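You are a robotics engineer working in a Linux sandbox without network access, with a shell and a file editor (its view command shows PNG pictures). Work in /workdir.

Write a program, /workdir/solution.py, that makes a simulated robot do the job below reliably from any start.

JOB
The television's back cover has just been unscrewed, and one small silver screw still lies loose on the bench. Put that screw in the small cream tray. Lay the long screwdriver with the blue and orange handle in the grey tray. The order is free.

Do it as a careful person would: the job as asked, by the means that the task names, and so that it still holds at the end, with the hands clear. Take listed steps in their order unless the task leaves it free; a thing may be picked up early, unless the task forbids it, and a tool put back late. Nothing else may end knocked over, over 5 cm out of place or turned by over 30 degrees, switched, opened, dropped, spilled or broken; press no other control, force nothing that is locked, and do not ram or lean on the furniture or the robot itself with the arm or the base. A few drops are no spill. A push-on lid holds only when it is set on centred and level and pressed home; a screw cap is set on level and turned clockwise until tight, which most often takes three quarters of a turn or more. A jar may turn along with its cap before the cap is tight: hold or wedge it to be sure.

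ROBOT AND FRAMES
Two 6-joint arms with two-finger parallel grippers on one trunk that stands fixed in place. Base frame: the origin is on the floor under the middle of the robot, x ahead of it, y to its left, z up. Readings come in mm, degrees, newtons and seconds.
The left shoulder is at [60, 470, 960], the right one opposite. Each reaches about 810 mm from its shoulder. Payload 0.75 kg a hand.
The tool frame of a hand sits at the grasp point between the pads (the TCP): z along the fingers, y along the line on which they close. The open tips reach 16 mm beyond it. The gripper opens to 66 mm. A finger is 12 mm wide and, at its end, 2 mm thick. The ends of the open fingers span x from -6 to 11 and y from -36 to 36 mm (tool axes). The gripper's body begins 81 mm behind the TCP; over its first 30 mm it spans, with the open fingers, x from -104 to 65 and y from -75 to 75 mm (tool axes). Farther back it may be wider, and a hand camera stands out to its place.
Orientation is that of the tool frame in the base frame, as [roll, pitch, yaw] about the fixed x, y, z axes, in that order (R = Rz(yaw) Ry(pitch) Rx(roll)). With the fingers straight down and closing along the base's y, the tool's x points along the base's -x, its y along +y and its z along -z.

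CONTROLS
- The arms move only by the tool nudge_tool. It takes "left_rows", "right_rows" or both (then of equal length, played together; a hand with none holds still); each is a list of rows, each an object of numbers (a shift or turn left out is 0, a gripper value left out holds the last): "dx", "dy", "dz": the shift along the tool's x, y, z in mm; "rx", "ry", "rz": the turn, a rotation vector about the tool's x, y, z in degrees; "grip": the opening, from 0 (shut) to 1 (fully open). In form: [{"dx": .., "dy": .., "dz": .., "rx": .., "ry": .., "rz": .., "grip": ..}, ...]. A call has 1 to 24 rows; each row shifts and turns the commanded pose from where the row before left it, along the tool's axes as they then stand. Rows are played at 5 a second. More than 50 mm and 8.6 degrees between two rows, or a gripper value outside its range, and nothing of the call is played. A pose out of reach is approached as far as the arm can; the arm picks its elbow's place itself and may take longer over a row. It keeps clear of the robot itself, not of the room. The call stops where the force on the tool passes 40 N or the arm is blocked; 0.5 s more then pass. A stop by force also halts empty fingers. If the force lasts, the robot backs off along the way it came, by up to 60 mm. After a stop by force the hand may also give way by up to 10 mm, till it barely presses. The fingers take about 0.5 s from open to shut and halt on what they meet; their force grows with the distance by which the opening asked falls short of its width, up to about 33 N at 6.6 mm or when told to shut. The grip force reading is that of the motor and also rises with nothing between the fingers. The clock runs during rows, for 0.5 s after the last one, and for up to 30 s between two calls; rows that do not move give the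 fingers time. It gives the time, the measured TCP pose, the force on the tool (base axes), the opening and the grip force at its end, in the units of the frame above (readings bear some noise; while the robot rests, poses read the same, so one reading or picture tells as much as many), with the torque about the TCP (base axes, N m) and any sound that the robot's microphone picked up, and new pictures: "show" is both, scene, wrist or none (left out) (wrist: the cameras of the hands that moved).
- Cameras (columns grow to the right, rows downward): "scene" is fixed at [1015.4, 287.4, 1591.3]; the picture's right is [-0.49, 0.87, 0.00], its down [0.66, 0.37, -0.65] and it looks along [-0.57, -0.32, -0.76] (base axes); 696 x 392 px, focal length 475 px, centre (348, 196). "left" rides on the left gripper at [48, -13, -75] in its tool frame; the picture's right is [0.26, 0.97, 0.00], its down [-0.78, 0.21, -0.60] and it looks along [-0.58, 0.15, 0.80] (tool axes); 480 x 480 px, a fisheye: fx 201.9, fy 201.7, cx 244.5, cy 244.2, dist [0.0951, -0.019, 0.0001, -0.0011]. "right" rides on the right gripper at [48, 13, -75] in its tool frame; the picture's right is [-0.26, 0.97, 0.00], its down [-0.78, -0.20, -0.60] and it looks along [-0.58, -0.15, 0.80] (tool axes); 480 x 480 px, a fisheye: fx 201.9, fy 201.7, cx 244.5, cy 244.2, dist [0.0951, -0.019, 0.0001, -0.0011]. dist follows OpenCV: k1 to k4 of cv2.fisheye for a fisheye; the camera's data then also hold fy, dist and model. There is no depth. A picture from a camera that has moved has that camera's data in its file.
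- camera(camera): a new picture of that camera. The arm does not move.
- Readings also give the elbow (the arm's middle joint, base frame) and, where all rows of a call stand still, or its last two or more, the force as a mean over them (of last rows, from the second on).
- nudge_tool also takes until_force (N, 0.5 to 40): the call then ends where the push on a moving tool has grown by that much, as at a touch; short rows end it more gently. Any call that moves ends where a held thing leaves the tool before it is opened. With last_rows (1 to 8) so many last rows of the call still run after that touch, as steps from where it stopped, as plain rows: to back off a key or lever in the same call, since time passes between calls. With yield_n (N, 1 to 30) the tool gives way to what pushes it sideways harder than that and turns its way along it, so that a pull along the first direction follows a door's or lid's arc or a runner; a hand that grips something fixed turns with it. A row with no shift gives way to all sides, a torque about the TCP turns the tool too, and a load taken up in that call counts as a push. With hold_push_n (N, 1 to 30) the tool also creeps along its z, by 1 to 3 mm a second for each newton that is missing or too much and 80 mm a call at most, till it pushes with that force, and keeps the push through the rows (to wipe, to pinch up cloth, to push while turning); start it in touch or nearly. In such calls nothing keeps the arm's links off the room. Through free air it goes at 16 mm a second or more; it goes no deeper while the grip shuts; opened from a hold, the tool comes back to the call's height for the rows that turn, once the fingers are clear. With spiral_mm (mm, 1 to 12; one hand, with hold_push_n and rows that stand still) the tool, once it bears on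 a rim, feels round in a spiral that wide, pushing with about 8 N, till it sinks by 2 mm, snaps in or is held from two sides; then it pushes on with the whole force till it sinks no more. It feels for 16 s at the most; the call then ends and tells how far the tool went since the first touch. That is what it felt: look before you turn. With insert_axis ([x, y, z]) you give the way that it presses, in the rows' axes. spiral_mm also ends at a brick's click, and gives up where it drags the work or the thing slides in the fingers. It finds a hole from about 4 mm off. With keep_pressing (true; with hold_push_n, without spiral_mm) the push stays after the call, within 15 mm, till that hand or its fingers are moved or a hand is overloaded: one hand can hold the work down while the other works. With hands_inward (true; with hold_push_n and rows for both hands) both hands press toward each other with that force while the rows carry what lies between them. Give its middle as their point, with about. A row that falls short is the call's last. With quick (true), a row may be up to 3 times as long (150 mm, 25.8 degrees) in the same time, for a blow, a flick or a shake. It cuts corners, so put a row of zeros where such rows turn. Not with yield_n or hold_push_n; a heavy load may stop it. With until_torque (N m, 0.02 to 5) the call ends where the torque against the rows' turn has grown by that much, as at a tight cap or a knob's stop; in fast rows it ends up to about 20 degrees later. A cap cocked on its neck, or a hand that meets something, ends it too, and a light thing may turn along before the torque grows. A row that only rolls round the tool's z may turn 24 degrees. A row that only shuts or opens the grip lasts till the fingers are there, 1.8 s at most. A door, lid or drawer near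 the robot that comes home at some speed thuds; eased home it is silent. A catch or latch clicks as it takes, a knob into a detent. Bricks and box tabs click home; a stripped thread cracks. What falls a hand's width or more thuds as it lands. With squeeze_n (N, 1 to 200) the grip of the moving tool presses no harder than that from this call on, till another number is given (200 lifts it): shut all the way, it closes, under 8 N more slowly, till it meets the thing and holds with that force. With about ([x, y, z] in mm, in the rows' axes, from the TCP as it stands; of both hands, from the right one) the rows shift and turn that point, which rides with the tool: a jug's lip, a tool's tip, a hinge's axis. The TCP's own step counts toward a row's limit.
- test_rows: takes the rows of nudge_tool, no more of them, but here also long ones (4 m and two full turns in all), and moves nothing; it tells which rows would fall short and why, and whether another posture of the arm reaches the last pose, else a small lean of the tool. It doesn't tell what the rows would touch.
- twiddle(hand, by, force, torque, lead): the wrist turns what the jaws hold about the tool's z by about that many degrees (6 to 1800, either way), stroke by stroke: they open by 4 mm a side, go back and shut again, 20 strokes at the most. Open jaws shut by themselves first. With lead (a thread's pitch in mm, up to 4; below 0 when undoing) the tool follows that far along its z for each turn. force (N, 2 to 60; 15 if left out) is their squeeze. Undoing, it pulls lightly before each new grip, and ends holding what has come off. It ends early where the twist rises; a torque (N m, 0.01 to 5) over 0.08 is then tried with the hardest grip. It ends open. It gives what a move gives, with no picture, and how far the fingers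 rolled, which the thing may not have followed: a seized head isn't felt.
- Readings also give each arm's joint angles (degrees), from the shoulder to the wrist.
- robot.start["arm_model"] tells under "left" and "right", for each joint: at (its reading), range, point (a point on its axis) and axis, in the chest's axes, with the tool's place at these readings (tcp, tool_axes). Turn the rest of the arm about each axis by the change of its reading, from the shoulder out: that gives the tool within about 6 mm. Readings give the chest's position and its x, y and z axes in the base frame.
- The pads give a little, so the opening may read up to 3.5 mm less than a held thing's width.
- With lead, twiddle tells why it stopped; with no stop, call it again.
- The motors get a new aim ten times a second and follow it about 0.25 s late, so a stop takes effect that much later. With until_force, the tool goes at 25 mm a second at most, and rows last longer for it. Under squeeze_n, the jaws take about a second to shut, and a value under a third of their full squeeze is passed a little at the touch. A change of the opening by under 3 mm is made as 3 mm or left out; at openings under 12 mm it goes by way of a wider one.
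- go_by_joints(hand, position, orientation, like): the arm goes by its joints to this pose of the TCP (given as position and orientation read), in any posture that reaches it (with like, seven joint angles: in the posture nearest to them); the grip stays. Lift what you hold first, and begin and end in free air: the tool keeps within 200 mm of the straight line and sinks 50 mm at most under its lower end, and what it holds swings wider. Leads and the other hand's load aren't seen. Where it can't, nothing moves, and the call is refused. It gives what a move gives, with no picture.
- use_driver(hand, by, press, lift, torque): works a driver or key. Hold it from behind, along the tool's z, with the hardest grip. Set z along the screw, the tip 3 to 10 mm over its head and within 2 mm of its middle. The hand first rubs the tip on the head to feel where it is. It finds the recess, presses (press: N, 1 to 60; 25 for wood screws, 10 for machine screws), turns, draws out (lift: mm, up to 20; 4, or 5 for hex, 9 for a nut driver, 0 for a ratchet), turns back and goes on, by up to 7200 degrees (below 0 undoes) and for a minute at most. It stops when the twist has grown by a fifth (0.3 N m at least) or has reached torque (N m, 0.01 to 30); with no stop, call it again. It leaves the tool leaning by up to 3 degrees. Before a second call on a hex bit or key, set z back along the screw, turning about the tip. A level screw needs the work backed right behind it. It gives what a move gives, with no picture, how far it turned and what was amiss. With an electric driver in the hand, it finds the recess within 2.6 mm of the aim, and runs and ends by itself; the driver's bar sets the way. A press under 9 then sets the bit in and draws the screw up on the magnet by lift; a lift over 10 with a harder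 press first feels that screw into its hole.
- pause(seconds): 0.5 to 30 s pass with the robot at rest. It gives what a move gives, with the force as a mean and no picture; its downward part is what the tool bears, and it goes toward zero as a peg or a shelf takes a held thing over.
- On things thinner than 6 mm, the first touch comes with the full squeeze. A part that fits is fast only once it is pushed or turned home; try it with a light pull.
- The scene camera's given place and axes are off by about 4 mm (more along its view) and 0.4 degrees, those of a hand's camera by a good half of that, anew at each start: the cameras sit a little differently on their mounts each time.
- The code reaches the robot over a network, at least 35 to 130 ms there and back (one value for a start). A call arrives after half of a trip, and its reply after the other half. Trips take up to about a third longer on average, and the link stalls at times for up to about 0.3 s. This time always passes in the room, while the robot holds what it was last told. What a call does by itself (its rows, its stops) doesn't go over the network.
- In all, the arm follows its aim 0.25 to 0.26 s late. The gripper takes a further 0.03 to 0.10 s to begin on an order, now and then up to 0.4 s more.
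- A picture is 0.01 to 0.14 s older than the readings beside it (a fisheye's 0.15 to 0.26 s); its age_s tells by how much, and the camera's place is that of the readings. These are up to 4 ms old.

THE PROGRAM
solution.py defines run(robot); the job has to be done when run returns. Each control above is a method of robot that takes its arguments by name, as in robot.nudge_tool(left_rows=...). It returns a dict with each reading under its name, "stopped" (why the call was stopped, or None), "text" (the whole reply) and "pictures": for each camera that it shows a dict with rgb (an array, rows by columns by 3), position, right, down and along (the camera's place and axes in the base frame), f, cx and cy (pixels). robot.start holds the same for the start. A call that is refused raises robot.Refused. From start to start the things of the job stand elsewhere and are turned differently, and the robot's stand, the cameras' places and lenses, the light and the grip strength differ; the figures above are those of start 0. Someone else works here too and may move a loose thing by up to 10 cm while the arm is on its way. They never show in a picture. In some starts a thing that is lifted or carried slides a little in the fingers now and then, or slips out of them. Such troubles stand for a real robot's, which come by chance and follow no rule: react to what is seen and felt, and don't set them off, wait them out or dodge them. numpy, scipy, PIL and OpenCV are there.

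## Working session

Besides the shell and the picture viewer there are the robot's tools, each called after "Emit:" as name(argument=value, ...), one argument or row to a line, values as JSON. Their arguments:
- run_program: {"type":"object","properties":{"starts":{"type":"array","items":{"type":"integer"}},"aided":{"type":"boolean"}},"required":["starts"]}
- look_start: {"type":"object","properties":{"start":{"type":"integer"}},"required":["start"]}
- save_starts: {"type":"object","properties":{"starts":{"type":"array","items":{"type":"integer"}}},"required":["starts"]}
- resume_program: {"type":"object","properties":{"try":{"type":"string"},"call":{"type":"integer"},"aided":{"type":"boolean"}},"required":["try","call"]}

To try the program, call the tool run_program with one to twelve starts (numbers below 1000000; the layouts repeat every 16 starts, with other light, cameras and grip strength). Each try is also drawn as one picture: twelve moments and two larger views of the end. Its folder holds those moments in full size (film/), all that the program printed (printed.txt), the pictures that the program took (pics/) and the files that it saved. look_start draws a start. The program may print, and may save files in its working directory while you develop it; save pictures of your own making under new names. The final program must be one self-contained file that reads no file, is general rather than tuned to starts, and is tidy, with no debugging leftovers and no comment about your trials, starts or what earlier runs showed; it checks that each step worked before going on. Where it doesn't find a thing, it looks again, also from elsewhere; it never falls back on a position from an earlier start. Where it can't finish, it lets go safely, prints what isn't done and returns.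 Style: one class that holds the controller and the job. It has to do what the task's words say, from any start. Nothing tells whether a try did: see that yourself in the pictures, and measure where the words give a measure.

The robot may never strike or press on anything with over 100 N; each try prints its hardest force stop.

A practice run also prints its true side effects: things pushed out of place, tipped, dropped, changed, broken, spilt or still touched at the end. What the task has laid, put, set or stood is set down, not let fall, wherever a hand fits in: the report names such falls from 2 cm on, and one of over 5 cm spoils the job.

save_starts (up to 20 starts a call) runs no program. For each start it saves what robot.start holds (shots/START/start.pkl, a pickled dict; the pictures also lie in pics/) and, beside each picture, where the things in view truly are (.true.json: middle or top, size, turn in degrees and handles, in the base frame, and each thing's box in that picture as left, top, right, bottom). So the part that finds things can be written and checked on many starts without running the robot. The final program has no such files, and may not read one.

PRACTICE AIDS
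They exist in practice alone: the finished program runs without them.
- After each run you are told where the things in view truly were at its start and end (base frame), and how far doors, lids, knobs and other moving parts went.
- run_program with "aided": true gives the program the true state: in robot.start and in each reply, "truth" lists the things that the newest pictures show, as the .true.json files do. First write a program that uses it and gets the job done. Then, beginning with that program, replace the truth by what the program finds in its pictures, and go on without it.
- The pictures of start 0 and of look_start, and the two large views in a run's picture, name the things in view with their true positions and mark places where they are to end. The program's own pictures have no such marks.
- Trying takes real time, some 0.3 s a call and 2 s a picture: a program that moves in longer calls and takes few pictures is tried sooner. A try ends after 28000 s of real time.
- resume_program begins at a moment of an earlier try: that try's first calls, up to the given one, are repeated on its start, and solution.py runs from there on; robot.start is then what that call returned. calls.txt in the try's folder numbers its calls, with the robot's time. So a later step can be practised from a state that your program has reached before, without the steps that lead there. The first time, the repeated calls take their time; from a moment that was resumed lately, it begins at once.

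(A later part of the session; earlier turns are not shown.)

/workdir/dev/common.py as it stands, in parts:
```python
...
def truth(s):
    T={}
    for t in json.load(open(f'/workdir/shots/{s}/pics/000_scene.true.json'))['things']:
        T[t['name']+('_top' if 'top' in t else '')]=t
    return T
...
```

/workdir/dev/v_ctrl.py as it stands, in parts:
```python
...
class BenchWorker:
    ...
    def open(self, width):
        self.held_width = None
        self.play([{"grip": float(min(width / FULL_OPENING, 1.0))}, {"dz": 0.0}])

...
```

```bash
cd /workdir/dev && cat v_driver.py v_screw.py harness.py; cat tr.sh common.py
```

```text
from v_tray import *
#CUT


# ------------------------------------------------------------- screwdriver

def handle_colours(view):
    """Masks of the handle's blue and of its orange."""
    image = blur(view.rgb.astype(np.float32), 0.6)
    cast = np.median(image[view.clear > 0] / (image[view.clear > 0][:, 1:2] + 1), axis=0)
    red, green, blue = np.moveaxis(image / cast, 2, 0)
    limit = 14 + 0.04 * green + 12 * (view.clear == 0) * (red < 110)
    return (blue - np.maximum(green, red) > limit + 6), (red - green > limit) & (red > blue)


def handle_candidates(view, height):
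    """Blue patches of the grip's size with orange at their ends.

    Gives for each the butt and yaw that it would have at this height, and the mask of the whole."""
    blue, orange = handle_colours(view)
    patches, count = ndimage.label(blue)
    ends, _ = ndimage.label(orange)
    found = []
    for label in np.flatnonzero(np.bincount(patches.ravel())[1:] >= 25) + 1:
        grip = patches == label
        near = np.unique(ends[cv2.dilate(grip.astype(np.uint8), np.ones((9, 9), np.uint8)) > 0])
        parts = [ends == end for end in near if end]
        if not parts:
            continue
        spots = [on_level(view, np.argwhere(part)[:, ::-1], height) for part in [grip] + parts]
        middle = spots[0].mean(axis=0)
        offsets = [part.mean(axis=0) - middle for part in spots[1:]]
        lengths = [np.ptp(part @ unit(offset)) * (25 < np.linalg.norm(offset) < 90)
                   for part, offset in zip(spots[1:], offsets)]
        axis = unit(offsets[int(np.argmax(lengths))])
        if max(lengths) > 15 and 35 < np.ptp(spots[0] @ axis) < 130:
            whole = np.any([grip] + [part for part, offset in zip(parts, offsets)
                                     if abs(offset @ np.cross(UP, axis)) < 25], axis=0)
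            found.append((middle - 44 * axis, angle_of(axis), whole))
    return found


def fit_driver(view, mask, butt, yaw, freedom):
    """Fits the handle's shape to the outline of a mask.

    The greater the freedom, the farther it may leave the given height and the level."""
    solid = cv2.morphologyEx(mask.astype(np.uint8), cv2.MORPH_CLOSE, np.ones((5, 5), np.uint8))
    contours, _ = cv2.findContours(solid, cv2.RETR_EXTERNAL, cv2.CHAIN_APPROX_NONE)
    pixels = np.vstack(contours)[:, 0]
    pixels = pixels[::1 + len(pixels) // 200]
    seen = view.clear[pixels[:, 1], pixels[:, 0]] > 0
    directions = rays(view, pixels)

    def axis_of(guess):
        return heading(guess[3]) * np.cos(np.radians(guess[4])) + UP * np.sin(np.radians(guess[4]))

    def gaps(guess):
        balls = guess[:3] + HANDLE_STATIONS[:, None] * axis_of(guess) - view.position
        depth = directions @ balls.T
        gap = np.sqrt(np.maximum((balls ** 2).sum(axis=1) - depth ** 2, 1e-6)) - HANDLE_RADII
        gap = (gap * view.focal[0] / np.abs(depth)).min(axis=1) + 0.3
        return np.where(seen, gap, np.maximum(gap, 0))

    def misfit(guess):
        gap = gaps(guess)
        return np.r_[gap / (1 + gap ** 2) ** 0.25 * np.sqrt(20 / len(gap)),
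                     (guess[2] - butt[2]) / freedom, guess[4] / freedom]

    guess = least_squares(misfit, [*butt, yaw, 0.0], diff_step=1e-5, x_scale=[1, 1, 1, 1, 2]).x
    axis = axis_of(guess)
    area = np.pi * HANDLE_RADIUS ** 2 * view.focal[0] ** 2 / np.square(
        guess[:3] + 55 * axis - view.position).sum()
    return SimpleNamespace(butt=guess[:3], axis=axis, pitch=guess[4], mask=solid,
                           misfit=float(np.abs(gaps(guess)).mean()), fill=solid.sum() / area)


def see_driver(view, height, freedom):
    """The screwdriver in a view, with its handle at about this height, or None."""
    fits = [fit_driver(view, mask, butt, yaw, freedom)
            for butt, yaw, mask in handle_candidates(view, height)]
    fits = [fit for fit in fits if fit.misfit < 3.5 and 2.5 < fit.fill < 7.5]
    return min(fits, key=lambda fit: fit.misfit + abs(fit.fill - 5), default=None)


def laying_pose(place, butt, axis, yaw_now):
    """The hand's pose that lays the held screwdriver in the grey tray with the most room.

    The butt and the axis are given in tool axes. The screwdriver is longer than the tray, so it
    goes along a diagonal, and the fingers need room at the height of the rim."""
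    level = FINGERS_DOWN @ turn(swing(axis, np.array([-1.0, 0.0, 0.0])))
    butt = level @ butt
    ends = [butt + [along, side * radius, 0.0] for side in (-1, 1)
            for along, radius in ((0, 11.0), (12, HANDLE_RADIUS), (DRIVER_LENGTH, 4.0))]
    knuckles = [level @ [x, y, -25.0] for x in (-22, 22) for y in (-40, 40)]
    options = []
    for yaw in yaw_now + np.arange(-90.0, 90.0):
        points = (np.array(ends + knuckles) @ turn(UP * (yaw - place[2])).T)[:, :2]
        room = (GREY_TRAY.half - WALL - np.ptp(points, axis=0) / 2).min()
        options.append((room - 0.03 * abs(yaw - yaw_now), yaw, (points.min(0) + points.max(0)) / 2))
    _, yaw, middle = max(options, key=lambda option: option[0])
    spot = place[:2] - turn(UP * place[2])[:2, :2] @ middle
    return pose_of([*spot, BENCH + TRAY_FLOOR + HANDLE_RADIUS - butt[2]], turn(UP * yaw) @ level)
from v_driver import *
#CUT


# ------------------------------------------------------------------- screw

def measure_mark(marks, change, image, clear, step):
    """Shape and contrast of the mark in the middle of a window, or None if it is partly hidden."""
    middle = len(marks) // 2
    core = np.s_[middle - 5:middle + 6, middle - 5:middle + 6]
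    peak = marks[core].max()
    labels, _ = ndimage.label(ndimage.binary_closing(marks > 0.4 * peak))
    blob = (labels == labels[core].flat[marks[core].argmax()]) & (labels > 0)
    gap = ndimage.distance_transform_edt(~blob) * step
    ring = (gap > 3.5) & (gap < 7)
    if blob.sum() < 10 or not ring.any() or not clear[gap < 1].all() or clear[ring].mean() < 0.6:
        return None
    ring &= clear
    offsets = (np.dstack(np.indices(marks.shape)[::-1]) - middle) * step
    axes = np.linalg.eigh(np.cov(offsets[blob].T))[1]
    across, along = (offsets[blob] @ axes).T
    length = np.ptp(along) + step
    plane = np.c_[offsets[ring], np.ones(ring.sum())]
    ground = image[ring]
    uneven = ground[:, 0] - plane @ np.linalg.lstsq(plane, ground[:, 0], rcond=None)[0]
    return SimpleNamespace(
        offset=axes @ [across.mean(), (along.min() + along.max()) / 2], yaw=angle_of(axes[:, 1]),
        length=length, width=blob.sum() * step ** 2 / length, peak=peak, busy=uneven.std() / peak,
        colour=np.abs(change[blob][:, 1:].mean(axis=0)).sum(), ground=ground.mean(axis=0))


def see_screws(view, middle, reach, tray_place):
    """Marks within reach of a point that may be the screw, the likeliest first.

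    The screw is a short, dark, colourless dash on plain ground. A mark's doubt tells how far it
    is from that, in units of the usual spread."""
    step, half = 0.7, 30
    grid = level_grid(middle, reach + half * step + 2, step, BENCH + 3)
    pixels = project(view, grid)
    clear = sample(view.clear, pixels) > 0
    image = blur(sample(view.tones, pixels), 0.8)
    coded = image * 80 + np.float32([-195, 128, 128])
    change = (coded - cv2.medianBlur(coded.clip(0, 255).astype(np.uint8), 27)) / 80
    marks = blur(np.maximum(-change[..., 0], 0.8 * change[..., 0]), 1.2) * clear
    crest = blur(marks, 3.0)
    crest[np.linalg.norm(grid[..., :2] - middle[:2], axis=2) > reach] = 0
    bench = np.median(view.tones[view.clear > 0], axis=0)
    found = []
    for row, column in np.argwhere((crest == ndimage.maximum_filter(crest, 21)) & (crest > 0.06)):
        window = np.s_[row - half:row + half + 1, column - half:column + half + 1]
        mark = measure_mark(marks[window], change[window], image[window], clear[window], step)
        if mark is None:
            continue
        mark.position = grid[row, column] + [*mark.offset, 0.0]
        mark.in_tray = room_in(CREAM_TRAY, tray_place, mark.position) > 0
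        brightness, blueness, _ = mark.ground - bench
        mark.doubt = np.linalg.norm([
            (mark.length - 17) / 2.5, (mark.width - 4.6) / 1.2, np.log(mark.peak / 0.48) / 0.3,
            mark.busy / 0.07, mark.colour / 0.05, min(0.0, brightness + 0.35) / 0.15,
            (blueness - 0.06) / 0.06 if mark.in_tray else blueness / 0.04])
        found.append(mark)
    return sorted(found, key=lambda mark: mark.doubt)


# ---- dev harness
import pickle, sys, traceback
_run = run
def run(robot):
    log = [("start", dict(robot.start, pictures={}))]
    out = open("trace.txt", "w")
    class Spy:
        start = robot.start
        Refused = robot.Refused
        def nudge_tool(self, **k):
            r = robot.nudge_tool(**k)
            h = "left" if "left_rows" in k else "right"
            tag = ">".join(f.name for f in traceback.extract_stack()[:-2] if f.filename == traceback.extract_stack()[-1].filename and f.name not in ("run", "work", "do_part", "attempt", "<lambda>", "step"))
            q = dict(r); q["pictures"] = {c: dict(p, rgb=cv2.imencode(".png", p["rgb"])[1]) for c, p in (r.get("pictures") or {}).items()}
            log.append((tag, q))
            print(len(log) - 1, r["t"], tag, pose_of(*hand_frame(r, h)).round(1).tolist(), "F", r[h + "_force"], "w", r[h + "_gripper_width"], r[h + "_gripper_force"], r["stopped"] or "", file=out)
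            return r
    def spy(name, show):
        f = globals()[name]
        def g(*a, **k):
            v = f(*a, **k); print("   ", name, show(v), file=out); return v
        globals()[name] = g
    R = lambda x, n=1: np.round(x, n).tolist()
    spy("see_tray", lambda f: f and (R(f.place), R(f.tilt), R(f.sides, 2)))
    spy("see_driver", lambda d: d and (R(d.butt + 130.5 * d.axis), R([angle_of(d.axis), d.pitch, d.misfit, d.fill])))
    spy("see_screws", lambda ms: [(R(m.position[:2]), R([m.yaw, m.doubt]), m.in_tray) for m in ms[:2]])
    spy("laying_pose", R)
    try: _run(Spy())
    finally:
        pickle.dump(log, open("log.pkl", "wb")); out.close()
#!/bin/bash
# usage: tr.sh run from to
awk -v a=$2 -v b=$3 '/^[0-9]/{n=$1} n>=a&&n<=b' /workdir/runs/$1/trace.txt | sed 's/put_screw>//;s/lay_driver>//;s/>play//;s/>travel//;s/, /,/g' | cut -c1-${W:-150}
import numpy as np, cv2, json, pickle
from scipy.spatial.transform import Rotation as Rot
def camR(p): return np.array([p['right'],p['down'],p['along']],float).T
def project(p,X):
    X=np.atleast_2d(np.asarray(X,float)); q=(X-np.asarray(p['position']))@camR(p)
    if p.get('model')=='fisheye':
        r=np.hypot(q[:,0],q[:,1]); th=np.arctan2(r,q[:,2]); k=p['dist']
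        td=th*(1+k[0]*th**2+k[1]*th**4+k[2]*th**6+k[3]*th**8)
        return np.c_[p['cx']+p['f']*td*q[:,0]/np.maximum(r,1e-9),p['cy']+p['fy']*td*q[:,1]/np.maximum(r,1e-9)]
    return np.c_[p['cx']+p['f']*q[:,0]/q[:,2],p['cy']+p['f']*q[:,1]/q[:,2]]
def rect(c,size,yaw,z,n=10):
    a=np.radians(yaw); u=np.array([np.cos(a),np.sin(a)]); v=np.array([-u[1],u[0]])
    C=[np.array(c[:2])+sx*size[0]/2*u+sy*size[1]/2*v for sx,sy in [(1,1),(-1,1),(-1,-1),(1,-1),(1,1)]]
    P=np.vstack([np.linspace(C[i],C[i+1],n) for i in range(4)])
    return np.c_[P,np.full(len(P),z)]
def truth(s):
    T={}
    for t in json.load(open(f'/workdir/shots/{s}/pics/000_scene.true.json'))['things']:
        T[t['name']+('_top' if 'top' in t else '')]=t
    return T
def start(s): return pickle.load(open(f'/workdir/shots/{s}/start.pkl','rb'))
def sheet(ims,cols,path):
    h=max(i.shape[0] for i in ims); w=max(i.shape[1] for i in ims)
    ims=[cv2.copyMakeBorder(i,0,h-i.shape[0],0,w-i.shape[1],cv2.BORDER_CONSTANT) for i in ims]
    while len(ims)%cols: ims.append(np.zeros_like(ims[0]))
    cv2.imwrite(path,np.vstack([np.hstack(ims[i:i+cols]) for i in range(0,len(ims),cols)]))
import glob
def load(run):
    f=f'/workdir/runs/{run}/log.pkl'
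    L=pickle.load(open(f,'rb'))
    for tag,r in L:
        for p in (r.get('pictures') or {}).values():
            if p['rgb'].ndim<3: p['rgb']=cv2.imdecode(p['rgb'],1)
    return L
def bgr(p,tag=None):
    im=np.ascontiguousarray(p['rgb'][:,:,::-1])
    if tag: cv2.putText(im,tag,(5,20),0,0.6,(0,255,255),2)
    return im
```

```bash
cd /workdir && ls runs | tail -20; cat /tmp/exp.py; for d in $(ls -d runs/* | tail -2); do echo $d; cut -c1-420 $d/printed.txt | head -40; done
```

```text
005_start5
005_start6
005_start7
005_start8
005_start9
007_start100
007_start101
008_start102
008_start103
008_start104
008_start105
008_start106
008_start107
008_start108
008_start109
008_start110
008_start111
008_start112
008_start113
009_start106


def run(robot):
    w = BenchWorker(robot)
    w.travel(make_pose([300, 380, 800], 0))
    first = True
    for x, y in [(230, 376), (200, 376), (230, 470)]:
        line = []
        for yaw, lean in [(0,0),(0,8),(0,16),(0,24),(-30,0),(30,0),(60,0),(-60,0),(90,0),(-90,0)]:
            here = w.pose()
            poses = [here, make_pose([x, y, 785], yaw, [0, lean]), make_pose([x, y, 760], yaw, [0, lean]), make_pose([x, y, 734], yaw, [0, lean])]
            r = robot.test_rows(left_rows=[row_between(a, b) for a, b in zip(poses, poses[1:])])
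            if first or (yaw, lean, x, y) == (90, 0, 230, 376): print({k: v for k, v in r.items() if k != "pictures"}); first = False
            line.append((yaw, lean, "short" in r["text"] and r["text"].count("short")))
        print(x, y, line)
runs/008_start113
Setback: the fingers met something above the tray's floor
Setback: the fingers met something above the tray's floor
Setback: the fingers met something above the tray's floor
Setback: the fingers met something above the tray's floor
Setback: the fingers met something above the tray's floor
Setback: the fingers met something above the tray's floor
Setback: the fingers met something above the tray's floor
Setback: the fingers met something above the tray's floor
Not done: the screw is not seen in the cream tray.
Done: the screwdriver is in the grey tray.
runs/009_start106
{'stopped': None, 'text': "left hand would fall short: row 2, 3 (row 2: the arm would meet the robot's body; short by 7.0 mm and 0.0 degrees; no clear posture reaches the last pose from here; it does with the tool turned by [-11.0, 11.0, 0.0] degrees about the base axes)", 'left hand would fall short': "row 2, 3 (row 2: the arm would meet the robot's body; short by 7.0 mm and 0.0 degrees; no clear posture reaches the
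{'stopped': None, 'text': "left hand would fall short: row 1, 2, 3 (row 1: the arm would meet the robot's body; short by 13.0 mm and 15.0 degrees; no clear posture reaches the last pose from here; it does with the tool turned by [-21.0, 21.0, 0.0] degrees about the base axes)", 'left hand would fall short': "row 1, 2, 3 (row 1: the arm would meet the robot's body; short by 13.0 mm and 15.0 degrees; no clear posture r
230 376 [(0, 0, 2), (0, 8, 2), (0, 16, False), (0, 24, False), (-30, 0, 2), (30, 0, 2), (60, 0, 2), (-60, 0, 2), (90, 0, 2), (-90, 0, 2)]
200 376 [(0, 0, 2), (0, 8, 2), (0, 16, 2), (0, 24, 2), (-30, 0, 2), (30, 0, 2), (60, 0, 2), (-60, 0, 2), (90, 0, 2), (-90, 0, 2)]
230 470 [(0, 0, 2), (0, 8, 2), (0, 16, False), (0, 24, False), (-30, 0, 2), (30, 0, 2), (60, 0, 2), (-60, 0, 2), (90, 0, 2), (-90, 0, 2)]
```

```bash
cd /workdir && python - <<'E'
import sys; sys.path.insert(0,'dev')
from common import *
for s in range(16):
    T=truth(s)
    print(s, {k:(np.round(v.get('middle',v.get('top'))).tolist(), v.get('turn', v.get('yaw'))) for k,v in T.items() if any(w in k for w in ('tray','screw'))})
E
```

```text
AttributeError: 'NoneType' object has no attribute 'rint'

The above exception was the direct cause of the following exception:

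Traceback (most recent call last):
  File "<stdin>", line 5, in <module>
TypeError: loop of ufunc does not support argument 0 of type NoneType which has no callable rint method
```

```bash
cd /workdir && python - <<'E'
import sys; sys.path.insert(0,'dev')
from common import *
print(truth(0))
E
head -2 runs/009_start106/printed.txt | cut -c1-900
```

```text
{'screw tray_top': {'name': 'screw tray', 'top': [355.0, 268.0, 722.0], 'size': [100.0, 70.0], 'yaw': 85.0}, 'cross-head screwdriver': {'name': 'cross-head screwdriver', 'centre': [512.0, -89.0, 733.0], 'size': [261.0, 29.0, 29.0], 'yaw': 114.0, 'tilt': 1, 'foot_top_z': [715.0, 750.0], 'box': [252, 224, 312, 236]}, 'scrap tray_top': {'name': 'scrap tray', 'top': [570.0, -430.0, 722.0], 'size': [250.0, 170.0], 'yaw': -90.0}, 'screw tray': {'name': 'screw tray', 'centre': [355.0, 268.0, 729.0], 'size': [110.0, 80.0, 18.0], 'yaw': 85.0, 'tilt': 0, 'foot_top_z': [720.0, 738.0], 'box': [457, 225, 520, 278]}, 'television back cover': {'name': 'television back cover', 'centre': [791.0, 53.0, 933.0], 'size': [486.0, 460.0, 225.0], 'yaw': -59.0, 'tilt': 0, 'foot_top_z': [820.0, 1045.0], 'box': [128, 227, 443, 392]}}
{'stopped': None, 'text': "left hand would fall short: row 2, 3 (row 2: the arm would meet the robot's body; short by 7.0 mm and 0.0 degrees; no clear posture reaches the last pose from here; it does with the tool turned by [-11.0, 11.0, 0.0] degrees about the base axes)", 'left hand would fall short': "row 2, 3 (row 2: the arm would meet the robot's body; short by 7.0 mm and 0.0 degrees; no clear posture reaches the last pose from here; it does with the tool turned by [-11.0, 11.0, 0.0] degrees about the base axes)", 'truth': [{'name': 'screw tray', 'top': [232.0, 376.0, 722.0], 'size': [100.0, 70.0], 'yaw': -92.0},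 {'name': 'cross-head screwdriver', 'centre': [362.0, 11.0, 733.0], 'size': [261.0, 29.0, 29.0], 'yaw': 114.0, 'tilt': 1, 'foot_top_z': [715.0, 750.0]}, {'name': 'scrap tray', 'top': [420.0, -330.0, 722.0], 'size': [250.0, 170.0], 'yaw': -90.0}, {'name': 'screw tray', 'centre
{'stopped': None, 'text': "left hand would fall short: row 1, 2, 3 (row 1: the arm would meet the robot's body; short by 13.0 mm and 15.0 degrees; no clear posture reaches the last pose from here; it does with the tool turned by [-21.0, 21.0, 0.0] degrees about the base axes)", 'left hand would fall short': "row 1, 2, 3 (row 1: the arm would meet the robot's body; short by 13.0 mm and 15.0 degrees; no clear posture reaches the last pose from here; it does with the tool turned by [-21.0, 21.0, 0.0] degrees about the base axes)", 'truth': [{'name': 'screw tray', 'top': [232.0, 376.0, 722.0], 'size': [100.0, 70.0], 'yaw': -92.0}, {'name': 'cross-head screwdriver', 'centre': [362.0, 11.0, 733.0], 'size': [261.0, 29.0, 29.0], 'yaw': 114.0, 'tilt': 1, 'foot_top_z': [715.0, 750.0]}, {'name': 'scrap tray', 'top': [420.0, -330.0, 722.0], 'size': [250.0, 170.0], 'yaw': -90.0}, {'name': 'screw tray
```

```bash
cd /workdir && python - <<'E'
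import sys; sys.path.insert(0,'dev')
from common import *
for s in range(32):
    T=truth(s)
    c=T.get('screw tray'); d=T.get('cross-head screwdriver'); tv=T.get('television back cover')
    print(s, c and (c['centre'][:2], c['yaw']), d and (d['centre'][:2], d['yaw']), 'shift', d and (d['centre'][0]-412, d['centre'][1]+39))
E
dev/tr.sh 008_start102 0 200 | grep -n "pick_driver" | head -40
```

```text
0 ([355.0, 268.0], 85.0) ([512.0, -89.0], 114.0) shift (100.0, -50.0)
1 ([230.0, 354.0], 55.0) ([362.0, -39.0], 114.0) shift (-50.0, 0.0)
2 ([281.0, 382.0], 30.0) ([412.0, 11.0], 114.0) shift (0.0, 50.0)
3 ([291.0, 434.0], 14.0) ([412.0, 11.0], 114.0) shift (0.0, 50.0)
4 ([269.0, 436.0], -133.0) ([412.0, 11.0], 114.0) shift (0.0, 50.0)
5 ([279.0, 428.0], 92.0) ([412.0, -39.0], 114.0) shift (0.0, 0.0)
6 ([308.0, 492.0], -91.0) ([412.0, -39.0], 114.0) shift (0.0, 0.0)
7 ([245.0, 444.0], 171.0) ([312.0, -89.0], 114.0) shift (-100.0, -50.0)
8 ([282.0, 328.0], 46.0) ([412.0, -39.0], 114.0) shift (0.0, 0.0)
9 ([280.0, 285.0], 44.0) ([412.0, -89.0], 114.0) shift (0.0, -50.0)
10 ([232.0, 376.0], -92.0) ([362.0, 11.0], 114.0) shift (-50.0, 50.0)
11 ([257.0, 358.0], -83.0) ([362.0, -39.0], 114.0) shift (-50.0, 0.0)
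12 ([271.0, 388.0], 133.0) ([412.0, 11.0], 114.0) shift (0.0, 50.0)
13 ([272.0, 445.0], -30.0) ([412.0, 11.0], 114.0) shift (0.0, 50.0)
14 ([275.0, 437.0], 40.0) ([412.0, 11.0], 114.0) shift (0.0, 50.0)
15 ([260.0, 469.0], -107.0) ([412.0, 11.0], 114.0) shift (0.0, 50.0)
16 ([355.0, 268.0], 85.0) ([512.0, -89.0], 114.0) shift (100.0, -50.0)
17 ([230.0, 354.0], 55.0) ([362.0, -39.0], 114.0) shift (-50.0, 0.0)
18 ([281.0, 382.0], 30.0) ([412.0, 11.0], 114.0) shift (0.0, 50.0)
19 ([291.0, 434.0], 13.0) ([412.0, 11.0], 114.0) shift (0.0, 50.0)
20 ([269.0, 436.0], -132.0) ([412.0, 11.0], 114.0) shift (0.0, 50.0)
21 ([279.0, 428.0], 93.0) ([412.0, -39.0], 114.0) shift (0.0, 0.0)
22 ([308.0, 492.0], -91.0) ([412.0, -39.0], 114.0) shift (0.0, 0.0)
23 ([245.0, 444.0], 171.0) ([312.0, -89.0], 114.0) shift (-100.0, -50.0)
24 ([282.0, 328.0], 46.0) ([412.0, -39.0], 114.0) shift (0.0, 0.0)
25 ([280.0, 285.0], 44.0) ([412.0, -89.0], 114.0) shift (0.0, -50.0)
26 ([232.0, 376.0], -92.0) ([362.0, 11.0], 114.0) shift (-50.0, 50.0)
27 ([257.0, 358.0], -83.0) ([362.0, -39.0], 114.0) shift (-50.0, 0.0)
28 ([271.0, 388.0], 133.0) ([412.0, 11.0], 114.0) shift (0.0, 50.0)
29 ([272.0, 445.0], -30.0) ([412.0, 11.0], 114.0) shift (0.0, 50.0)
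30 ([275.0, 437.0], 40.0) ([412.0, 11.0], 114.0) shift (0.0, 50.0)
31 ([260.0, 469.0], -107.0) ([412.0, 11.0], 114.0) shift (0.0, 50.0)
64:52 73.3 pick_driver>open [431.4,-129.8,883.9,115.4,-3.6,2.5] F [-10.1,-9.3,-0.8] w 48.0 0.0 
65:53 74.9 pick_driver>move [454.7,-121.1,824.6,115.1,2.6,-8.2] F [4.6,4.3,5.9] w 48.0 0.0 
66:54 76.5 pick_driver>move [450.3,-124.6,794.0,115.1,2.3,-7.8] F [4.6,4.5,6.3] w 48.0 0.0 
67:55 77.3 pick_driver>look [450.1,-124.8,793.7,115.1,2.3,-7.8] F [3.3,3.2,4.7] w 48.0 0.0 
69:56 78.8 pick_driver>move [445.3,-126.2,774.9,115.1,0.3,-7.5] F [-12.1,-12.6,4.0] w 48.0 0.1 
70:57 80.1 pick_driver>move [449.2,-121.5,778.2,115.0,0.5,-8.5] F [-13.4,-13.9,2.7] w 48.0 0.1 
71:58 81.1 pick_driver>lower [450.3,-119.2,776.0,115.3,1.1,-8.7] F [-2.3,-3.2,5.8] w 48.0 0.1 
85:69 98.0 pick_driver>open [431.6,-128.9,890.3,116.2,-3.0,2.0] F [-17.0,-15.8,-1.3] w 48.0 0.0 
86:70 99.8 pick_driver>move [454.3,-119.9,824.5,115.3,2.9,-8.0] F [3.9,4.2,5.4] w 48.0 0.0 
87:71 101.4 pick_driver>move [452.5,-125.6,793.8,115.0,2.1,-8.5] F [3.8,3.4,5.2] w 48.0 0.1 
88:72 102.2 pick_driver>look [452.3,-125.8,793.5,115.0,2.1,-8.5] F [3.8,3.9,5.1] w 48.0 0.1 
90:73 103.7 pick_driver>move [445.7,-127.0,775.1,114.8,0.5,-7.4] F [-11.0,-11.1,5.0] w 48.0 0.0 
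91:74 104.9 pick_driver>move [448.1,-122.4,777.7,115.2,0.5,-8.6] F [-10.6,-9.9,4.4] w 48.0 0.1 
92:75 105.9 pick_driver>lower [448.4,-121.2,773.2,115.1,0.8,-8.6] F [-11.6,-11.1,5.2] w 48.0 0.1 
93:76 106.9 pick_driver>lower [449.4,-118.8,769.3,115.1,1.5,-8.8] F [-5.4,-3.6,5.6] w 48.0 0.0 
94:77 107.9 pick_driver>lower [448.9,-119.7,762.3,115.2,1.3,-8.6] F [-7.8,-6.5,4.1] w 48.0 0.0 
95:78 108.9 pick_driver>lower [448.3,-120.3,758.4,115.3,1.2,-8.4] F [-2.2,-0.6,4.9] w 48.0 0.1 
96:79 109.9 pick_driver>lower [449.8,-120.7,754.0,115.2,1.4,-8.6] F [2.3,3.6,4.8] w 48.0 0.0 
97:80 110.9 pick_driver>lower [449.6,-122.9,745.9,115.0,0.9,-8.6] F [0.8,1.1,5.3] w 48.0 0.0 
98:81 111.7 pick_driver>lower [450.1,-122.6,744.4,114.9,0.9,-8.7] F [3.7,4.3,4.1] w 48.0 0.0 
99:82 112.5 pick_driver>lower [449.6,-123.1,742.6,114.9,0.9,-8.7] F [2.8,2.7,4.4] w 48.0 0.1 
100:83 113.5 pick_driver>lower [448.5,-123.8,739.3,114.9,0.6,-8.5] F [-4.2,-3.9,5.0] w 48.0 0.0 
101:84 114.9 pick_driver>grasp [448.3,-123.6,739.2,114.9,0.7,-8.4] F [-5.0,-3.7,6.8] w 29.8 27.3 
```

```bash
cd /workdir && cat > dev/lowstat.py <<'E'
import sys,re,glob,ast
for f in sorted(sum([glob.glob(f'/workdir/runs/{a}/trace.txt') for a in sys.argv[1:]],[])):
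    print(f.split('/')[-2]); cur=None; line=''; n=0
    prev=None
    for l in open(f):
        m=re.match(r'(\d+) (\S+) (\S+) (\[.*?\]) F (\[.*?\]) w (\S+)',l)
        if not m: continue
        tag=m[3]; z=ast.literal_eval(m[4])[2]; F=ast.literal_eval(m[5])[2]
        if 'lower' in tag or (cur and ('grasp' in tag or 'open' in tag)):
            if not cur: cur=tag.split('>')[1]; line=f'  {cur}: {prev[0]:.0f}/{prev[1]:.0f} |'; n=0
            n+=1
            if n<20: line+=(' ' if 'lower' in tag else ' >')+f'{z:.1f}/{F:.0f}'
        elif cur: print(line); cur=None
        prev=(z,F)
E
python dev/lowstat.py '008_start10[2-9]' '008_start11[0-2]' | cut -c1-230
```

```text
008_start102
  pick_screw: 760/6 | 753.4/5 745.9/6 739.6/6 738.1/6 736.2/7 735.9/11 >735.9/7
  place_screw: 765/6 | 758.4/7 752.8/7 746.9/6 744.1/7 741.1/7 >741.1/-2
  pick_driver: 778/3 | 776.0/6
  pick_driver: 778/4 | 773.2/5 769.3/6 762.3/4 758.4/5 754.0/5 745.9/5 744.4/4 742.6/4 739.3/5 >739.2/7
  place_driver: 798/4 | 792.7/3 786.9/3 782.8/4 778.3/5 770.7/3 764.3/4 757.2/4 752.1/4 746.0/5 745.0/6 744.9/10 >742.2/5
008_start103
  pick_screw: 759/6 | 754.0/6 748.4/6 741.9/6 738.9/6 737.0/7 736.5/15 >736.3/16
  place_screw: 765/6 | 759.2/9 753.8/9 747.6/8 744.1/9 741.8/10 >741.5/8
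  pick_driver: 781/6 | 775.7/5 769.2/7 762.5/6 755.2/6 748.6/7 745.7/8 744.7/7 743.0/7 >742.8/7
  place_driver: 797/5 | 792.0/5 785.7/5 781.6/6 776.0/5 768.6/5 763.7/4 757.2/4 751.0/7 750.9/11 >750.9/-1
008_start104
  pick_screw: 758/6 | 752.2/6 746.7/6 738.7/5 737.2/7 736.4/12 736.4/15 >736.5/12
  place_screw: 766/6 | 760.9/7 753.6/6 747.0/8 744.8/7 742.9/7 741.2/7 >741.1/-2
  pick_driver: 781/5 | 773.3/4 767.0/6 761.0/5 755.5/5 749.5/6 744.0/4 743.7/5 742.4/4 >742.3/5
  place_driver: 799/3 | 795.2/5 790.7/4 784.1/5 778.4/4 772.0/5 765.3/5 760.3/4 753.0/3 747.6/4 747.0/10 >744.1/5
008_start105
  pick_screw: 760/4 | 754.0/5 748.8/5 743.1/5 738.5/6 736.6/5 736.2/9 >735.9/8
  place_screw: 766/5 | 760.3/6 753.9/6 747.5/7 743.7/7 742.0/8 740.7/7 >740.5/6
  pick_driver: 777/4 | 769.1/5 763.7/5 757.0/5 753.6/6 749.3/4 745.4/4 742.5/5 >742.1/5
  place_driver: 798/2 | 793.4/2 789.8/5 783.7/3 777.4/5 771.6/5 765.5/5 759.4/4 752.7/4 747.0/6 746.3/7 746.2/9 >746.3/0
008_start106
  pick_screw: 759/7 | 752.2/6 745.7/7 739.8/7 736.9/6 736.4/10 >736.2/12
  place_screw: 766/5 | 765.6/6 765.6/5 765.6/5 765.6/6 765.6/5 765.6/6 765.5/5 765.5/4 765.5/5 765.5/5 765.5/4 765.4/5 765.4/5 765.4/4 765.4/4 765.4/4 765.4/4 765.3/4 765.3/4
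  place_screw: 767/9 | 767.0/8 766.9/7 766.9/8 766.8/8 766.7/8 766.9/7 766.8/6 766.8/6 766.7/7 766.7/6 766.6/6 766.5/6 766.5/5 766.5/5 766.4/6 766.4/5 766.3/5 766.3/6 766.3/5
  place_screw: 767/8 | 767.2/8 767.0/7 766.5/8 766.7/8 766.6/7 766.5/7 766.5/8 766.4/7 766.3/7 766.3/6 765.9/6 765.9/6 765.8/6 765.8/6 765.7/5 765.7/6 765.7/5 765.6/5 765.5/5
  place_screw: 767/8 | 767.1/8 767.0/8 766.9/7 766.8/8 766.7/6 766.7/8 765.9/5 765.8/5 765.8/5 765.8/6 765.7/5 765.7/5 765.7/4 765.6/4 765.6/5 765.6/4 765.6/4 765.5/4 765.5/5
  place_screw: 767/6 | 766.9/7 766.8/7 766.7/5 766.6/6 766.6/5 766.5/6 766.4/7 766.4/6 766.3/6 766.2/6 766.2/5 766.1/4 766.1/5 766.0/5 765.8/4 765.8/4 765.7/5 765.7/5 765.7/4
  place_screw: 767/8 | 767.1/8 766.9/7 766.8/8 766.7/8 766.9/7 766.8/7 766.7/6 766.7/6 766.4/7 766.4/6 766.3/4 766.3/5 766.2/6 766.2/6 766.2/5 766.1/6 766.1/5 766.1/5 766.0/6
  place_screw: 766/5 | 765.4/3 765.4/2 765.3/3 765.3/3 765.3/4 765.2/3 765.2/3 765.1/2 765.1/3 765.1/3 765.0/2 765.0/4 765.0/3 765.0/3 765.0/2 765.0/2 765.0/3 765.0/3 765.0/3
  place_screw: 766/6 | 766.4/6 766.3/5 766.3/7 766.2/6 766.2/5 765.9/6 765.9/4 765.8/5 765.8/5 765.7/5 765.7/4 765.7/4 765.6/5 765.7/4 765.7/5 765.7/5 765.6/5 765.6/4 765.6/4
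  lower: 797/5 | 791.8/8 785.2/6 779.0/5 773.0/6 767.1/7 760.6/6 753.1/6 747.0/7 740.8/6 738.0/7 737.7/13 >737.7/1
  pick_driver: 779/5 | 773.4/5 767.7/6 761.0/5 754.6/5 748.2/6 743.1/6 741.8/6 >742.0/4
  place_driver: 798/4 | 792.2/4 787.1/6 781.2/5 773.7/6 767.8/5 762.8/5 756.4/6 750.2/5 746.0/6 745.7/9 >745.9/-0
008_start107
  pick_screw: 759/7 | 753.2/6 746.6/6 740.0/6 736.7/10 736.7/14 >736.6/12
  place_screw: 766/7 | 760.0/8 754.7/8 747.8/9 744.3/9 741.7/10 >741.6/6
  pick_driver: 780/5 | 772.2/4 766.8/6 761.2/5 755.6/6 749.6/6 744.5/6 742.2/6 >742.5/5
  place_driver: 797/5 | 791.6/6 785.2/5 779.5/5 773.5/5 766.4/5 760.6/4 755.0/5 749.0/6 745.3/9 744.6/10 743.1/14 742.8/16 >742.9/-1
008_start108
  pick_screw: 759/6 | 753.3/4 747.9/6 739.9/5 738.4/6 737.0/6 736.8/13 >736.1/8
  place_screw: 766/7 | 759.8/7 753.4/7 746.1/7 744.1/8 742.7/7 741.2/8 >740.6/7
  pick_driver: 780/6 | 771.1/4 766.0/4 759.9/6 754.2/5 749.9/5 745.2/6 743.6/5 742.4/7 >742.0/6
  place_driver: 797/1 | 791.7/5 787.0/5 780.8/4 776.4/5 770.3/5 763.1/4 756.1/5 750.0/4 745.6/5 743.0/4 743.0/7 >742.8/4
008_start109
  pick_screw: 760/6 | 754.3/7 748.0/6 742.2/7 738.7/6 737.5/7 736.1/10 736.0/14 >735.8/-1 >735.7/-0
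  place_screw: 765/9 | 758.6/9 752.8/9 747.1/9 743.6/9 741.6/10 740.4/9 >740.3/8
  pick_driver: 779/4 | 774.3/5 767.8/5 763.0/5 756.9/6 752.9/5 746.9/6 742.9/3 740.2/5 >740.0/6
  place_driver: 798/3 | 793.1/4 787.0/5 783.0/5 776.2/4 769.7/6 764.3/6 757.1/4 752.2/4 747.4/7 746.7/10 746.3/12 >741.5/6
008_start110
  pick_screw: 758/5 | 751.3/6 745.9/6 739.6/6 738.1/7 736.5/9 736.4/13 >736.3/12
  place_screw: 765/8 | 759.0/8 753.0/8 746.7/7 744.1/9 741.9/9 >741.3/8
  pick_driver: 777/2 | 775.8/5
  pick_driver: 778/5 | 770.7/6 766.7/5 761.5/6 754.2/5 746.4/5 744.7/5 742.0/6 >741.9/6
  place_driver: 800/5 | 791.8/5 785.9/5 781.3/5 776.1/5 769.9/5 762.5/5 756.4/4 750.4/4 746.2/5 745.2/7 745.1/10 >745.1/0
008_start111
  pick_screw: 760/6 | 754.0/5 746.7/7 740.3/6 738.3/6 736.8/7 736.6/11 >736.3/9
  place_screw: 765/7 | 758.8/9 753.0/8 747.2/9 744.6/10 742.9/10 741.4/9 >741.5/8
  pick_driver: 780/6 | 774.3/4 767.2/5 760.9/6 754.3/6 747.4/6 744.4/6 744.3/6 744.0/7 743.9/9 743.9/11 >743.0/9
  place_driver: 798/4 | 793.0/5 788.1/5 781.5/4 774.0/4 770.7/5 764.0/5 757.9/5 751.0/6 746.3/8 744.5/10 744.4/12 >740.7/7
008_start112
  pick_screw: 762/5 | 754.0/4 746.4/5 741.1/5 739.9/5 736.8/5 736.3/6 736.4/11 >736.5/9
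  place_screw: 765/5 | 760.6/6 753.9/6 747.4/5 745.9/5 743.4/5 741.6/6 >741.3/6
  pick_driver: 779/2 | 776.3/5 772.6/6 765.3/4 760.3/5 754.5/4 748.0/5 744.8/4 742.6/7 742.6/11 >741.1/8
  pick_driver: 778/4 | 772.8/4 769.3/5 765.8/5 755.5/4 750.4/4 746.4/4 743.0/6 743.0/8 >742.3/6
  place_driver: 801/5 | 795.6/4 788.6/4 782.7/4 776.5/4 770.1/3 762.9/5 757.8/4 751.9/4 745.6/5 745.4/7 745.4/9 745.2/11 >740.7/7
```

```bash
cd /workdir && W=260 dev/tr.sh 008_start109 12 30; for s in 103 104 107; do grep -E "pick_screw>(lower|grasp)|place_screw>rise" runs/008_start$s/trace.txt | tail -4 | sed 's/put_screw>//;s/>play//' | cut -c1-150; done
```

```text
12 21.6 find_screw>survey>rise>move [305.4,432.0,869.4,-0.2,0.3,0.1] F [1.3,2.3,-11.8] w 66.1 0.1 
13 22.6 find_screw>survey>rise>move [310.4,431.6,879.0,-0.2,-0.0,-1.6] F [2.0,-1.4,-10.7] w 66.1 0.0 
14 24.0 find_screw>survey>move [340.6,421.5,951.1,-0.2,-0.1,-0.4] F [-0.1,0.4,-9.5] w 66.1 0.2 
15 24.8 find_screw>survey>look [340.8,421.5,951.4,-0.2,-0.1,-0.4] F [-0.3,0.9,-9.0] w 66.1 0.0 
    see_screws [([440.4,459.5],[132.4,1.5],False),([315.3,449.2],[140.8,4.4],True)]
16 27.3 find_screw>look_at>move [440.1,456.9,883.8,-47.2,-0.2,-0.7] F [-12.9,-0.6,2.4] w 66.1 0.1 
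17 28.8 find_screw>look_at>move [447.8,460.3,808.9,-47.7,0.0,-0.8] F [2.3,-0.6,7.0] w 66.1 0.1 
18 29.6 find_screw>look_at>look [447.6,460.3,808.7,-47.7,0.0,-0.6] F [2.1,-0.9,6.6] w 66.1 0.0 
    see_screws [([450.7,463.8],[123.9,1.4],False),([487.8,380.0],[73.3,8.8],False)]
19 30.9 pick_screw>open [447.3,459.8,807.4,-48.0,-0.1,-0.5] F [-0.6,-0.6,5.2] w 28.1 0.0 
20 32.3 pick_screw>move [447.5,463.8,770.8,-55.4,0.0,0.1] F [-4.2,-0.4,6.6] w 28.1 0.0 
21 33.2 pick_screw>look [447.5,463.8,770.7,-55.4,0.0,0.1] F [-4.8,-1.1,5.9] w 28.1 0.0 
    see_screws [([453.5,464.7],[127.5,1.8],False)]
22 34.7 pick_screw>move [451.1,464.7,759.8,-53.1,-0.2,0.4] F [-12.0,0.4,6.4] w 28.1 0.0 
23 35.7 pick_screw>lower [452.9,464.8,754.3,-52.9,-0.2,0.2] F [-11.2,0.5,6.6] w 28.1 0.1 
24 36.7 pick_screw>lower [454.0,465.8,748.0,-52.3,0.1,-0.0] F [-9.7,1.1,6.5] w 28.1 0.1 
25 37.7 pick_screw>lower [454.2,466.2,742.2,-52.2,0.3,-0.0] F [-8.9,0.9,6.6] w 28.1 0.1 
26 38.5 pick_screw>lower [453.4,465.2,738.7,-52.5,0.2,0.1] F [-9.9,-0.2,5.7] w 28.1 0.1 
27 39.4 pick_screw>lower [453.8,465.4,737.5,-52.6,0.1,0.1] F [-6.6,0.6,6.6] w 28.1 0.0 
28 40.1 pick_screw>lower [453.7,465.2,736.1,-52.6,0.1,0.1] F [-8.7,0.1,9.7] w 28.1 0.7 
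29 41.0 pick_screw>lower [453.9,465.3,736.0,-52.7,0.1,0.1] F [-10.1,0.7,14.2] w 28.4 1.2 
30 41.9 pick_screw>grasp [451.9,461.4,735.8,-52.7,-0.1,0.1] F [1.8,-0.1,-0.8] w 7.0 0.0 stopped in row 1 (left hand): the force on the tool passed its limit at 50 N (the readings are from after the stop); the commanded pose is now the measured one
23 29.6 pick_screw>lower [353.4, 358.6, 736.5, -53.8, 0.1, -0.1] F [-0.4, 1.1, 15.0] w 28.1 0.4 
24 31.4 pick_screw>grasp [349.8, 355.4, 736.3, -54.3, 0.2, 0.1] F [-6.0, -2.5, 16.3] w 2.3 32.8 
25 33.0 place_screw>rise>move [347.8, 359.8, 769.4, -54.0, 0.8, 1.2] F [1.9, -2.4, -10.9] w 2.3 32.8 
26 34.1 place_screw>rise>move [349.5, 357.5, 781.1, -54.0, 0.1, 0.5] F [2.9, 0.3, -10.5] w 2.3 33.0 
23 31.1 pick_screw>lower [453.1, 413.5, 736.4, -54.8, 0.0, 0.3] F [-16.1, 1.9, 14.8] w 27.2 0.1 
24 32.5 pick_screw>grasp [455.4, 414.2, 736.5, -54.8, -0.2, -0.1] F [-11.5, 2.1, 12.2] w 2.2 31.2 
25 34.1 place_screw>rise>move [451.3, 414.4, 767.0, -54.9, -0.1, 1.3] F [8.0, -0.2, -9.0] w 2.4 31.2 
26 35.4 place_screw>rise>move [455.6, 414.4, 781.7, -54.9, -0.1, -0.1] F [10.0, -1.8, -8.3] w 2.2 30.9 
22 30.1 pick_screw>lower [401.2, 412.5, 736.7, -57.0, 0.0, 0.7] F [-12.3, 1.6, 14.1] w 27.7 0.0 
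23 31.5 pick_screw>grasp [403.5, 413.4, 736.6, -57.0, 0.1, 0.2] F [-9.9, 3.0, 11.6] w 2.3 31.9 
24 33.1 place_screw>rise>move [398.6, 414.1, 767.8, -57.1, 0.4, 1.9] F [4.4, 0.6, -11.3] w 2.3 31.0 
25 34.3 place_screw>rise>move [403.6, 412.5, 781.4, -57.3, -0.1, 0.4] F [6.3, -2.6, -10.6] w 2.3 30.9 
```

```bash
cd /workdir && grep -n -E "place_driver|see_|laying" runs/008_start103/trace.txt | awk -F: '$1>78' | sed 's/lay_driver>//;s/>play//;s/>travel//;s/, /,/g' | cut -d: -f2- | cut -c1-150 | grep -v "lower" | head -70
```

```text
66 86.0 place_driver>rise>move [340.7,-176.2,795.5,113.2,4.3,-7.8] F [-1.4,-1.5,-11.9] w 30.2 33.1 
67 87.1 place_driver>rise>move [345.9,-170.5,814.2,113.3,6.1,-9.4] F [3.3,3.3,-10.1] w 30.2 32.2 
68 87.9 place_driver>plan_laying>look [346.1,-170.3,814.5,113.3,6.3,-9.5] F [1.6,2.4,-9.4] w 30.2 32.0 
    see_driver ([314.9,-92.6,808.7],[112.6,-1.3,1.4,4.2])
    laying_pose [398.7,-502.9,741.5,118.8,2.1,1.1]
69 93.3 place_driver>move [401.7,-493.2,820.1,118.6,5.3,0.1] F [-14.3,3.0,0.5] w 29.9 32.3 
70 94.3 place_driver>move [398.7,-503.3,814.3,118.9,3.2,1.6] F [-9.9,0.7,2.7] w 29.9 32.1 
71 95.1 place_driver>plan_laying>look [398.7,-503.6,814.1,118.9,3.2,1.7] F [-8.4,0.3,4.2] w 29.9 32.4 
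    see_driver ([358.7,-430.2,810.2],[118.2,-1.7,1.5,4.2])
    see_tray None
72 98.2 place_driver>plan_laying>find_tray>look_at_tray>look_at>rise>move [394.6,-503.5,866.9,118.9,3.4,3.6] F [-0.6,-0.2,-11.6] w 29.9 31.8 
73 99.4 place_driver>plan_laying>find_tray>look_at_tray>look_at>rise>move [399.0,-503.8,879.4,118.9,3.2,1.9] F [0.8,-0.2,-12.0] w 29.9 32.2 
74 101.7 place_driver>plan_laying>find_tray>look_at_tray>look_at>move [373.9,-397.7,903.0,90.2,0.3,-0.7] F [15.9,2.9,-5.5] w 29.1 28.5 
75 102.5 place_driver>plan_laying>find_tray>look_at_tray>look_at>look [373.4,-397.8,903.0,90.2,0.3,-0.5] F [11.4,1.9,-6.6] w 29.1 28.4 
    see_tray None
76 105.7 place_driver>plan_laying>find_tray>survey>move [396.6,-341.5,986.3,90.0,1.0,-0.8] F [-13.8,-5.2,-6.6] w 29.1 29.2 
77 106.4 place_driver>plan_laying>find_tray>survey>look [396.8,-341.4,986.5,90.0,1.0,-0.8] F [-13.8,-4.9,-6.4] w 29.1 29.1 
    see_tray None
78 111.8 place_driver>plan_laying>find_tray>survey>move [282.2,-100.3,979.2,89.8,0.5,0.2] F [-8.8,-16.3,-6.3] w 28.6 27.1 
79 112.6 place_driver>plan_laying>find_tray>survey>look [282.1,-100.1,979.3,89.8,0.5,0.2] F [-6.3,-13.1,-5.2] w 28.6 27.5 
    see_tray None
80 116.8 place_driver>plan_laying>find_tray>survey>move [328.0,-255.8,942.5,61.3,0.3,2.0] F [9.8,10.1,0.5] w 28.6 27.6 
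81 117.5 place_driver>plan_laying>find_tray>survey>look [328.3,-256.3,942.5,61.2,0.4,2.1] F [10.2,10.5,-1.1] w 28.6 27.1 
    see_tray ([366.1,-430.6,88.9],[0.9,-0.5],[0.0,0.48,0.61,0.61])
82 120.4 place_driver>plan_laying>find_tray>look_at_tray>look_at>move [364.4,-397.3,941.7,88.9,0.9,1.1] F [15.3,4.9,-0.1] w 28.6 27.6 
83 121.8 place_driver>plan_laying>find_tray>look_at_tray>look_at>move [367.9,-395.3,910.0,89.9,0.5,-0.6] F [1.2,-0.2,6.5] w 28.6 27.2 
84 122.5 place_driver>plan_laying>find_tray>look_at_tray>look_at>look [367.7,-395.3,909.8,89.9,0.5,-0.5] F [1.5,-0.6,6.5] w 28.6 27.4 
    see_tray None
85 126.5 place_driver>plan_laying>find_tray>survey>move [477.2,-458.5,974.1,90.0,0.4,1.4] F [-18.2,0.6,-5.5] w 28.6 27.1 
86 127.2 place_driver>plan_laying>find_tray>survey>look [477.4,-458.7,974.3,90.0,0.4,1.3] F [-18.0,0.5,-4.8] w 28.6 27.3 
    see_tray None
87 130.9 place_driver>plan_laying>find_tray>move [403.9,-342.9,969.8,90.0,-0.8,2.7] F [18.1,5.4,1.3] w 28.6 27.5 
88 131.7 place_driver>plan_laying>look [403.8,-342.9,969.8,90.0,-0.8,2.7] F [17.6,4.6,0.8] w 28.6 27.4 
    see_driver ([403.2,-261.1,942.1],[90.6,-11.4,1.7,4.2])
    laying_pose [394.8,-504.6,748.5,117.7,9.3,4.9]
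89 133.9 place_driver>move [398.5,-500.6,895.2,117.9,9.8,4.2] F [-1.8,1.6,4.1] w 28.6 27.1 
90 135.9 place_driver>move [395.7,-504.6,814.3,118.1,9.7,5.6] F [1.5,-0.1,5.2] w 28.6 27.3 
91 136.7 place_driver>plan_laying>look [395.5,-504.6,814.1,118.1,9.7,5.6] F [0.9,-0.5,5.8] w 28.6 27.6 
    see_driver ([355.6,-430.7,796.3],[118.1,-6.7,1.3,4.1])
    see_tray ([374.0,-431.2,88.6],[-1.1,0.8],[0.62,0.67,0.7,0.8])
    laying_pose [401.4,-505.0,745.4,117.2,15.5,7.9]
92 138.1 place_driver>move [397.6,-504.7,811.7,117.0,16.6,8.2] F [-13.3,3.7,1.4] w 28.6 27.6 
93 138.8 place_driver>plan_laying>look [397.8,-504.8,811.8,117.0,16.6,8.2] F [-13.5,4.3,1.6] w 28.6 27.8 
    see_driver ([359.1,-427.9,803.1],[116.5,-0.3,1.3,4.1])
    see_tray ([375.5,-431.3,88.8],[-0.2,-0.3],[0.27,0.6,0.65,0.8])
    laying_pose [402.6,-506.0,745.8,117.4,15.7,8.0]
94 141.2 place_driver>move [401.0,-505.1,796.6,117.0,17.3,9.2] F [-12.3,3.2,4.8] w 28.6 27.0 
104 151.8 place_driver>open [401.6,-506.4,750.9,117.3,17.1,8.6] F [3.0,-1.3,-0.6] w 42.6 0.1 
    see_tray ([373.0,-431.1,89.0],[-0.1,0.2],[0.57,0.62,0.74,0.78])
    see_driver ([359.0,-428.7,737.6],[118.4,1.0,1.3,5.4])
    see_driver ([359.9,-430.4,745.6],[118.1,1.3,0.8,5.0])
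```

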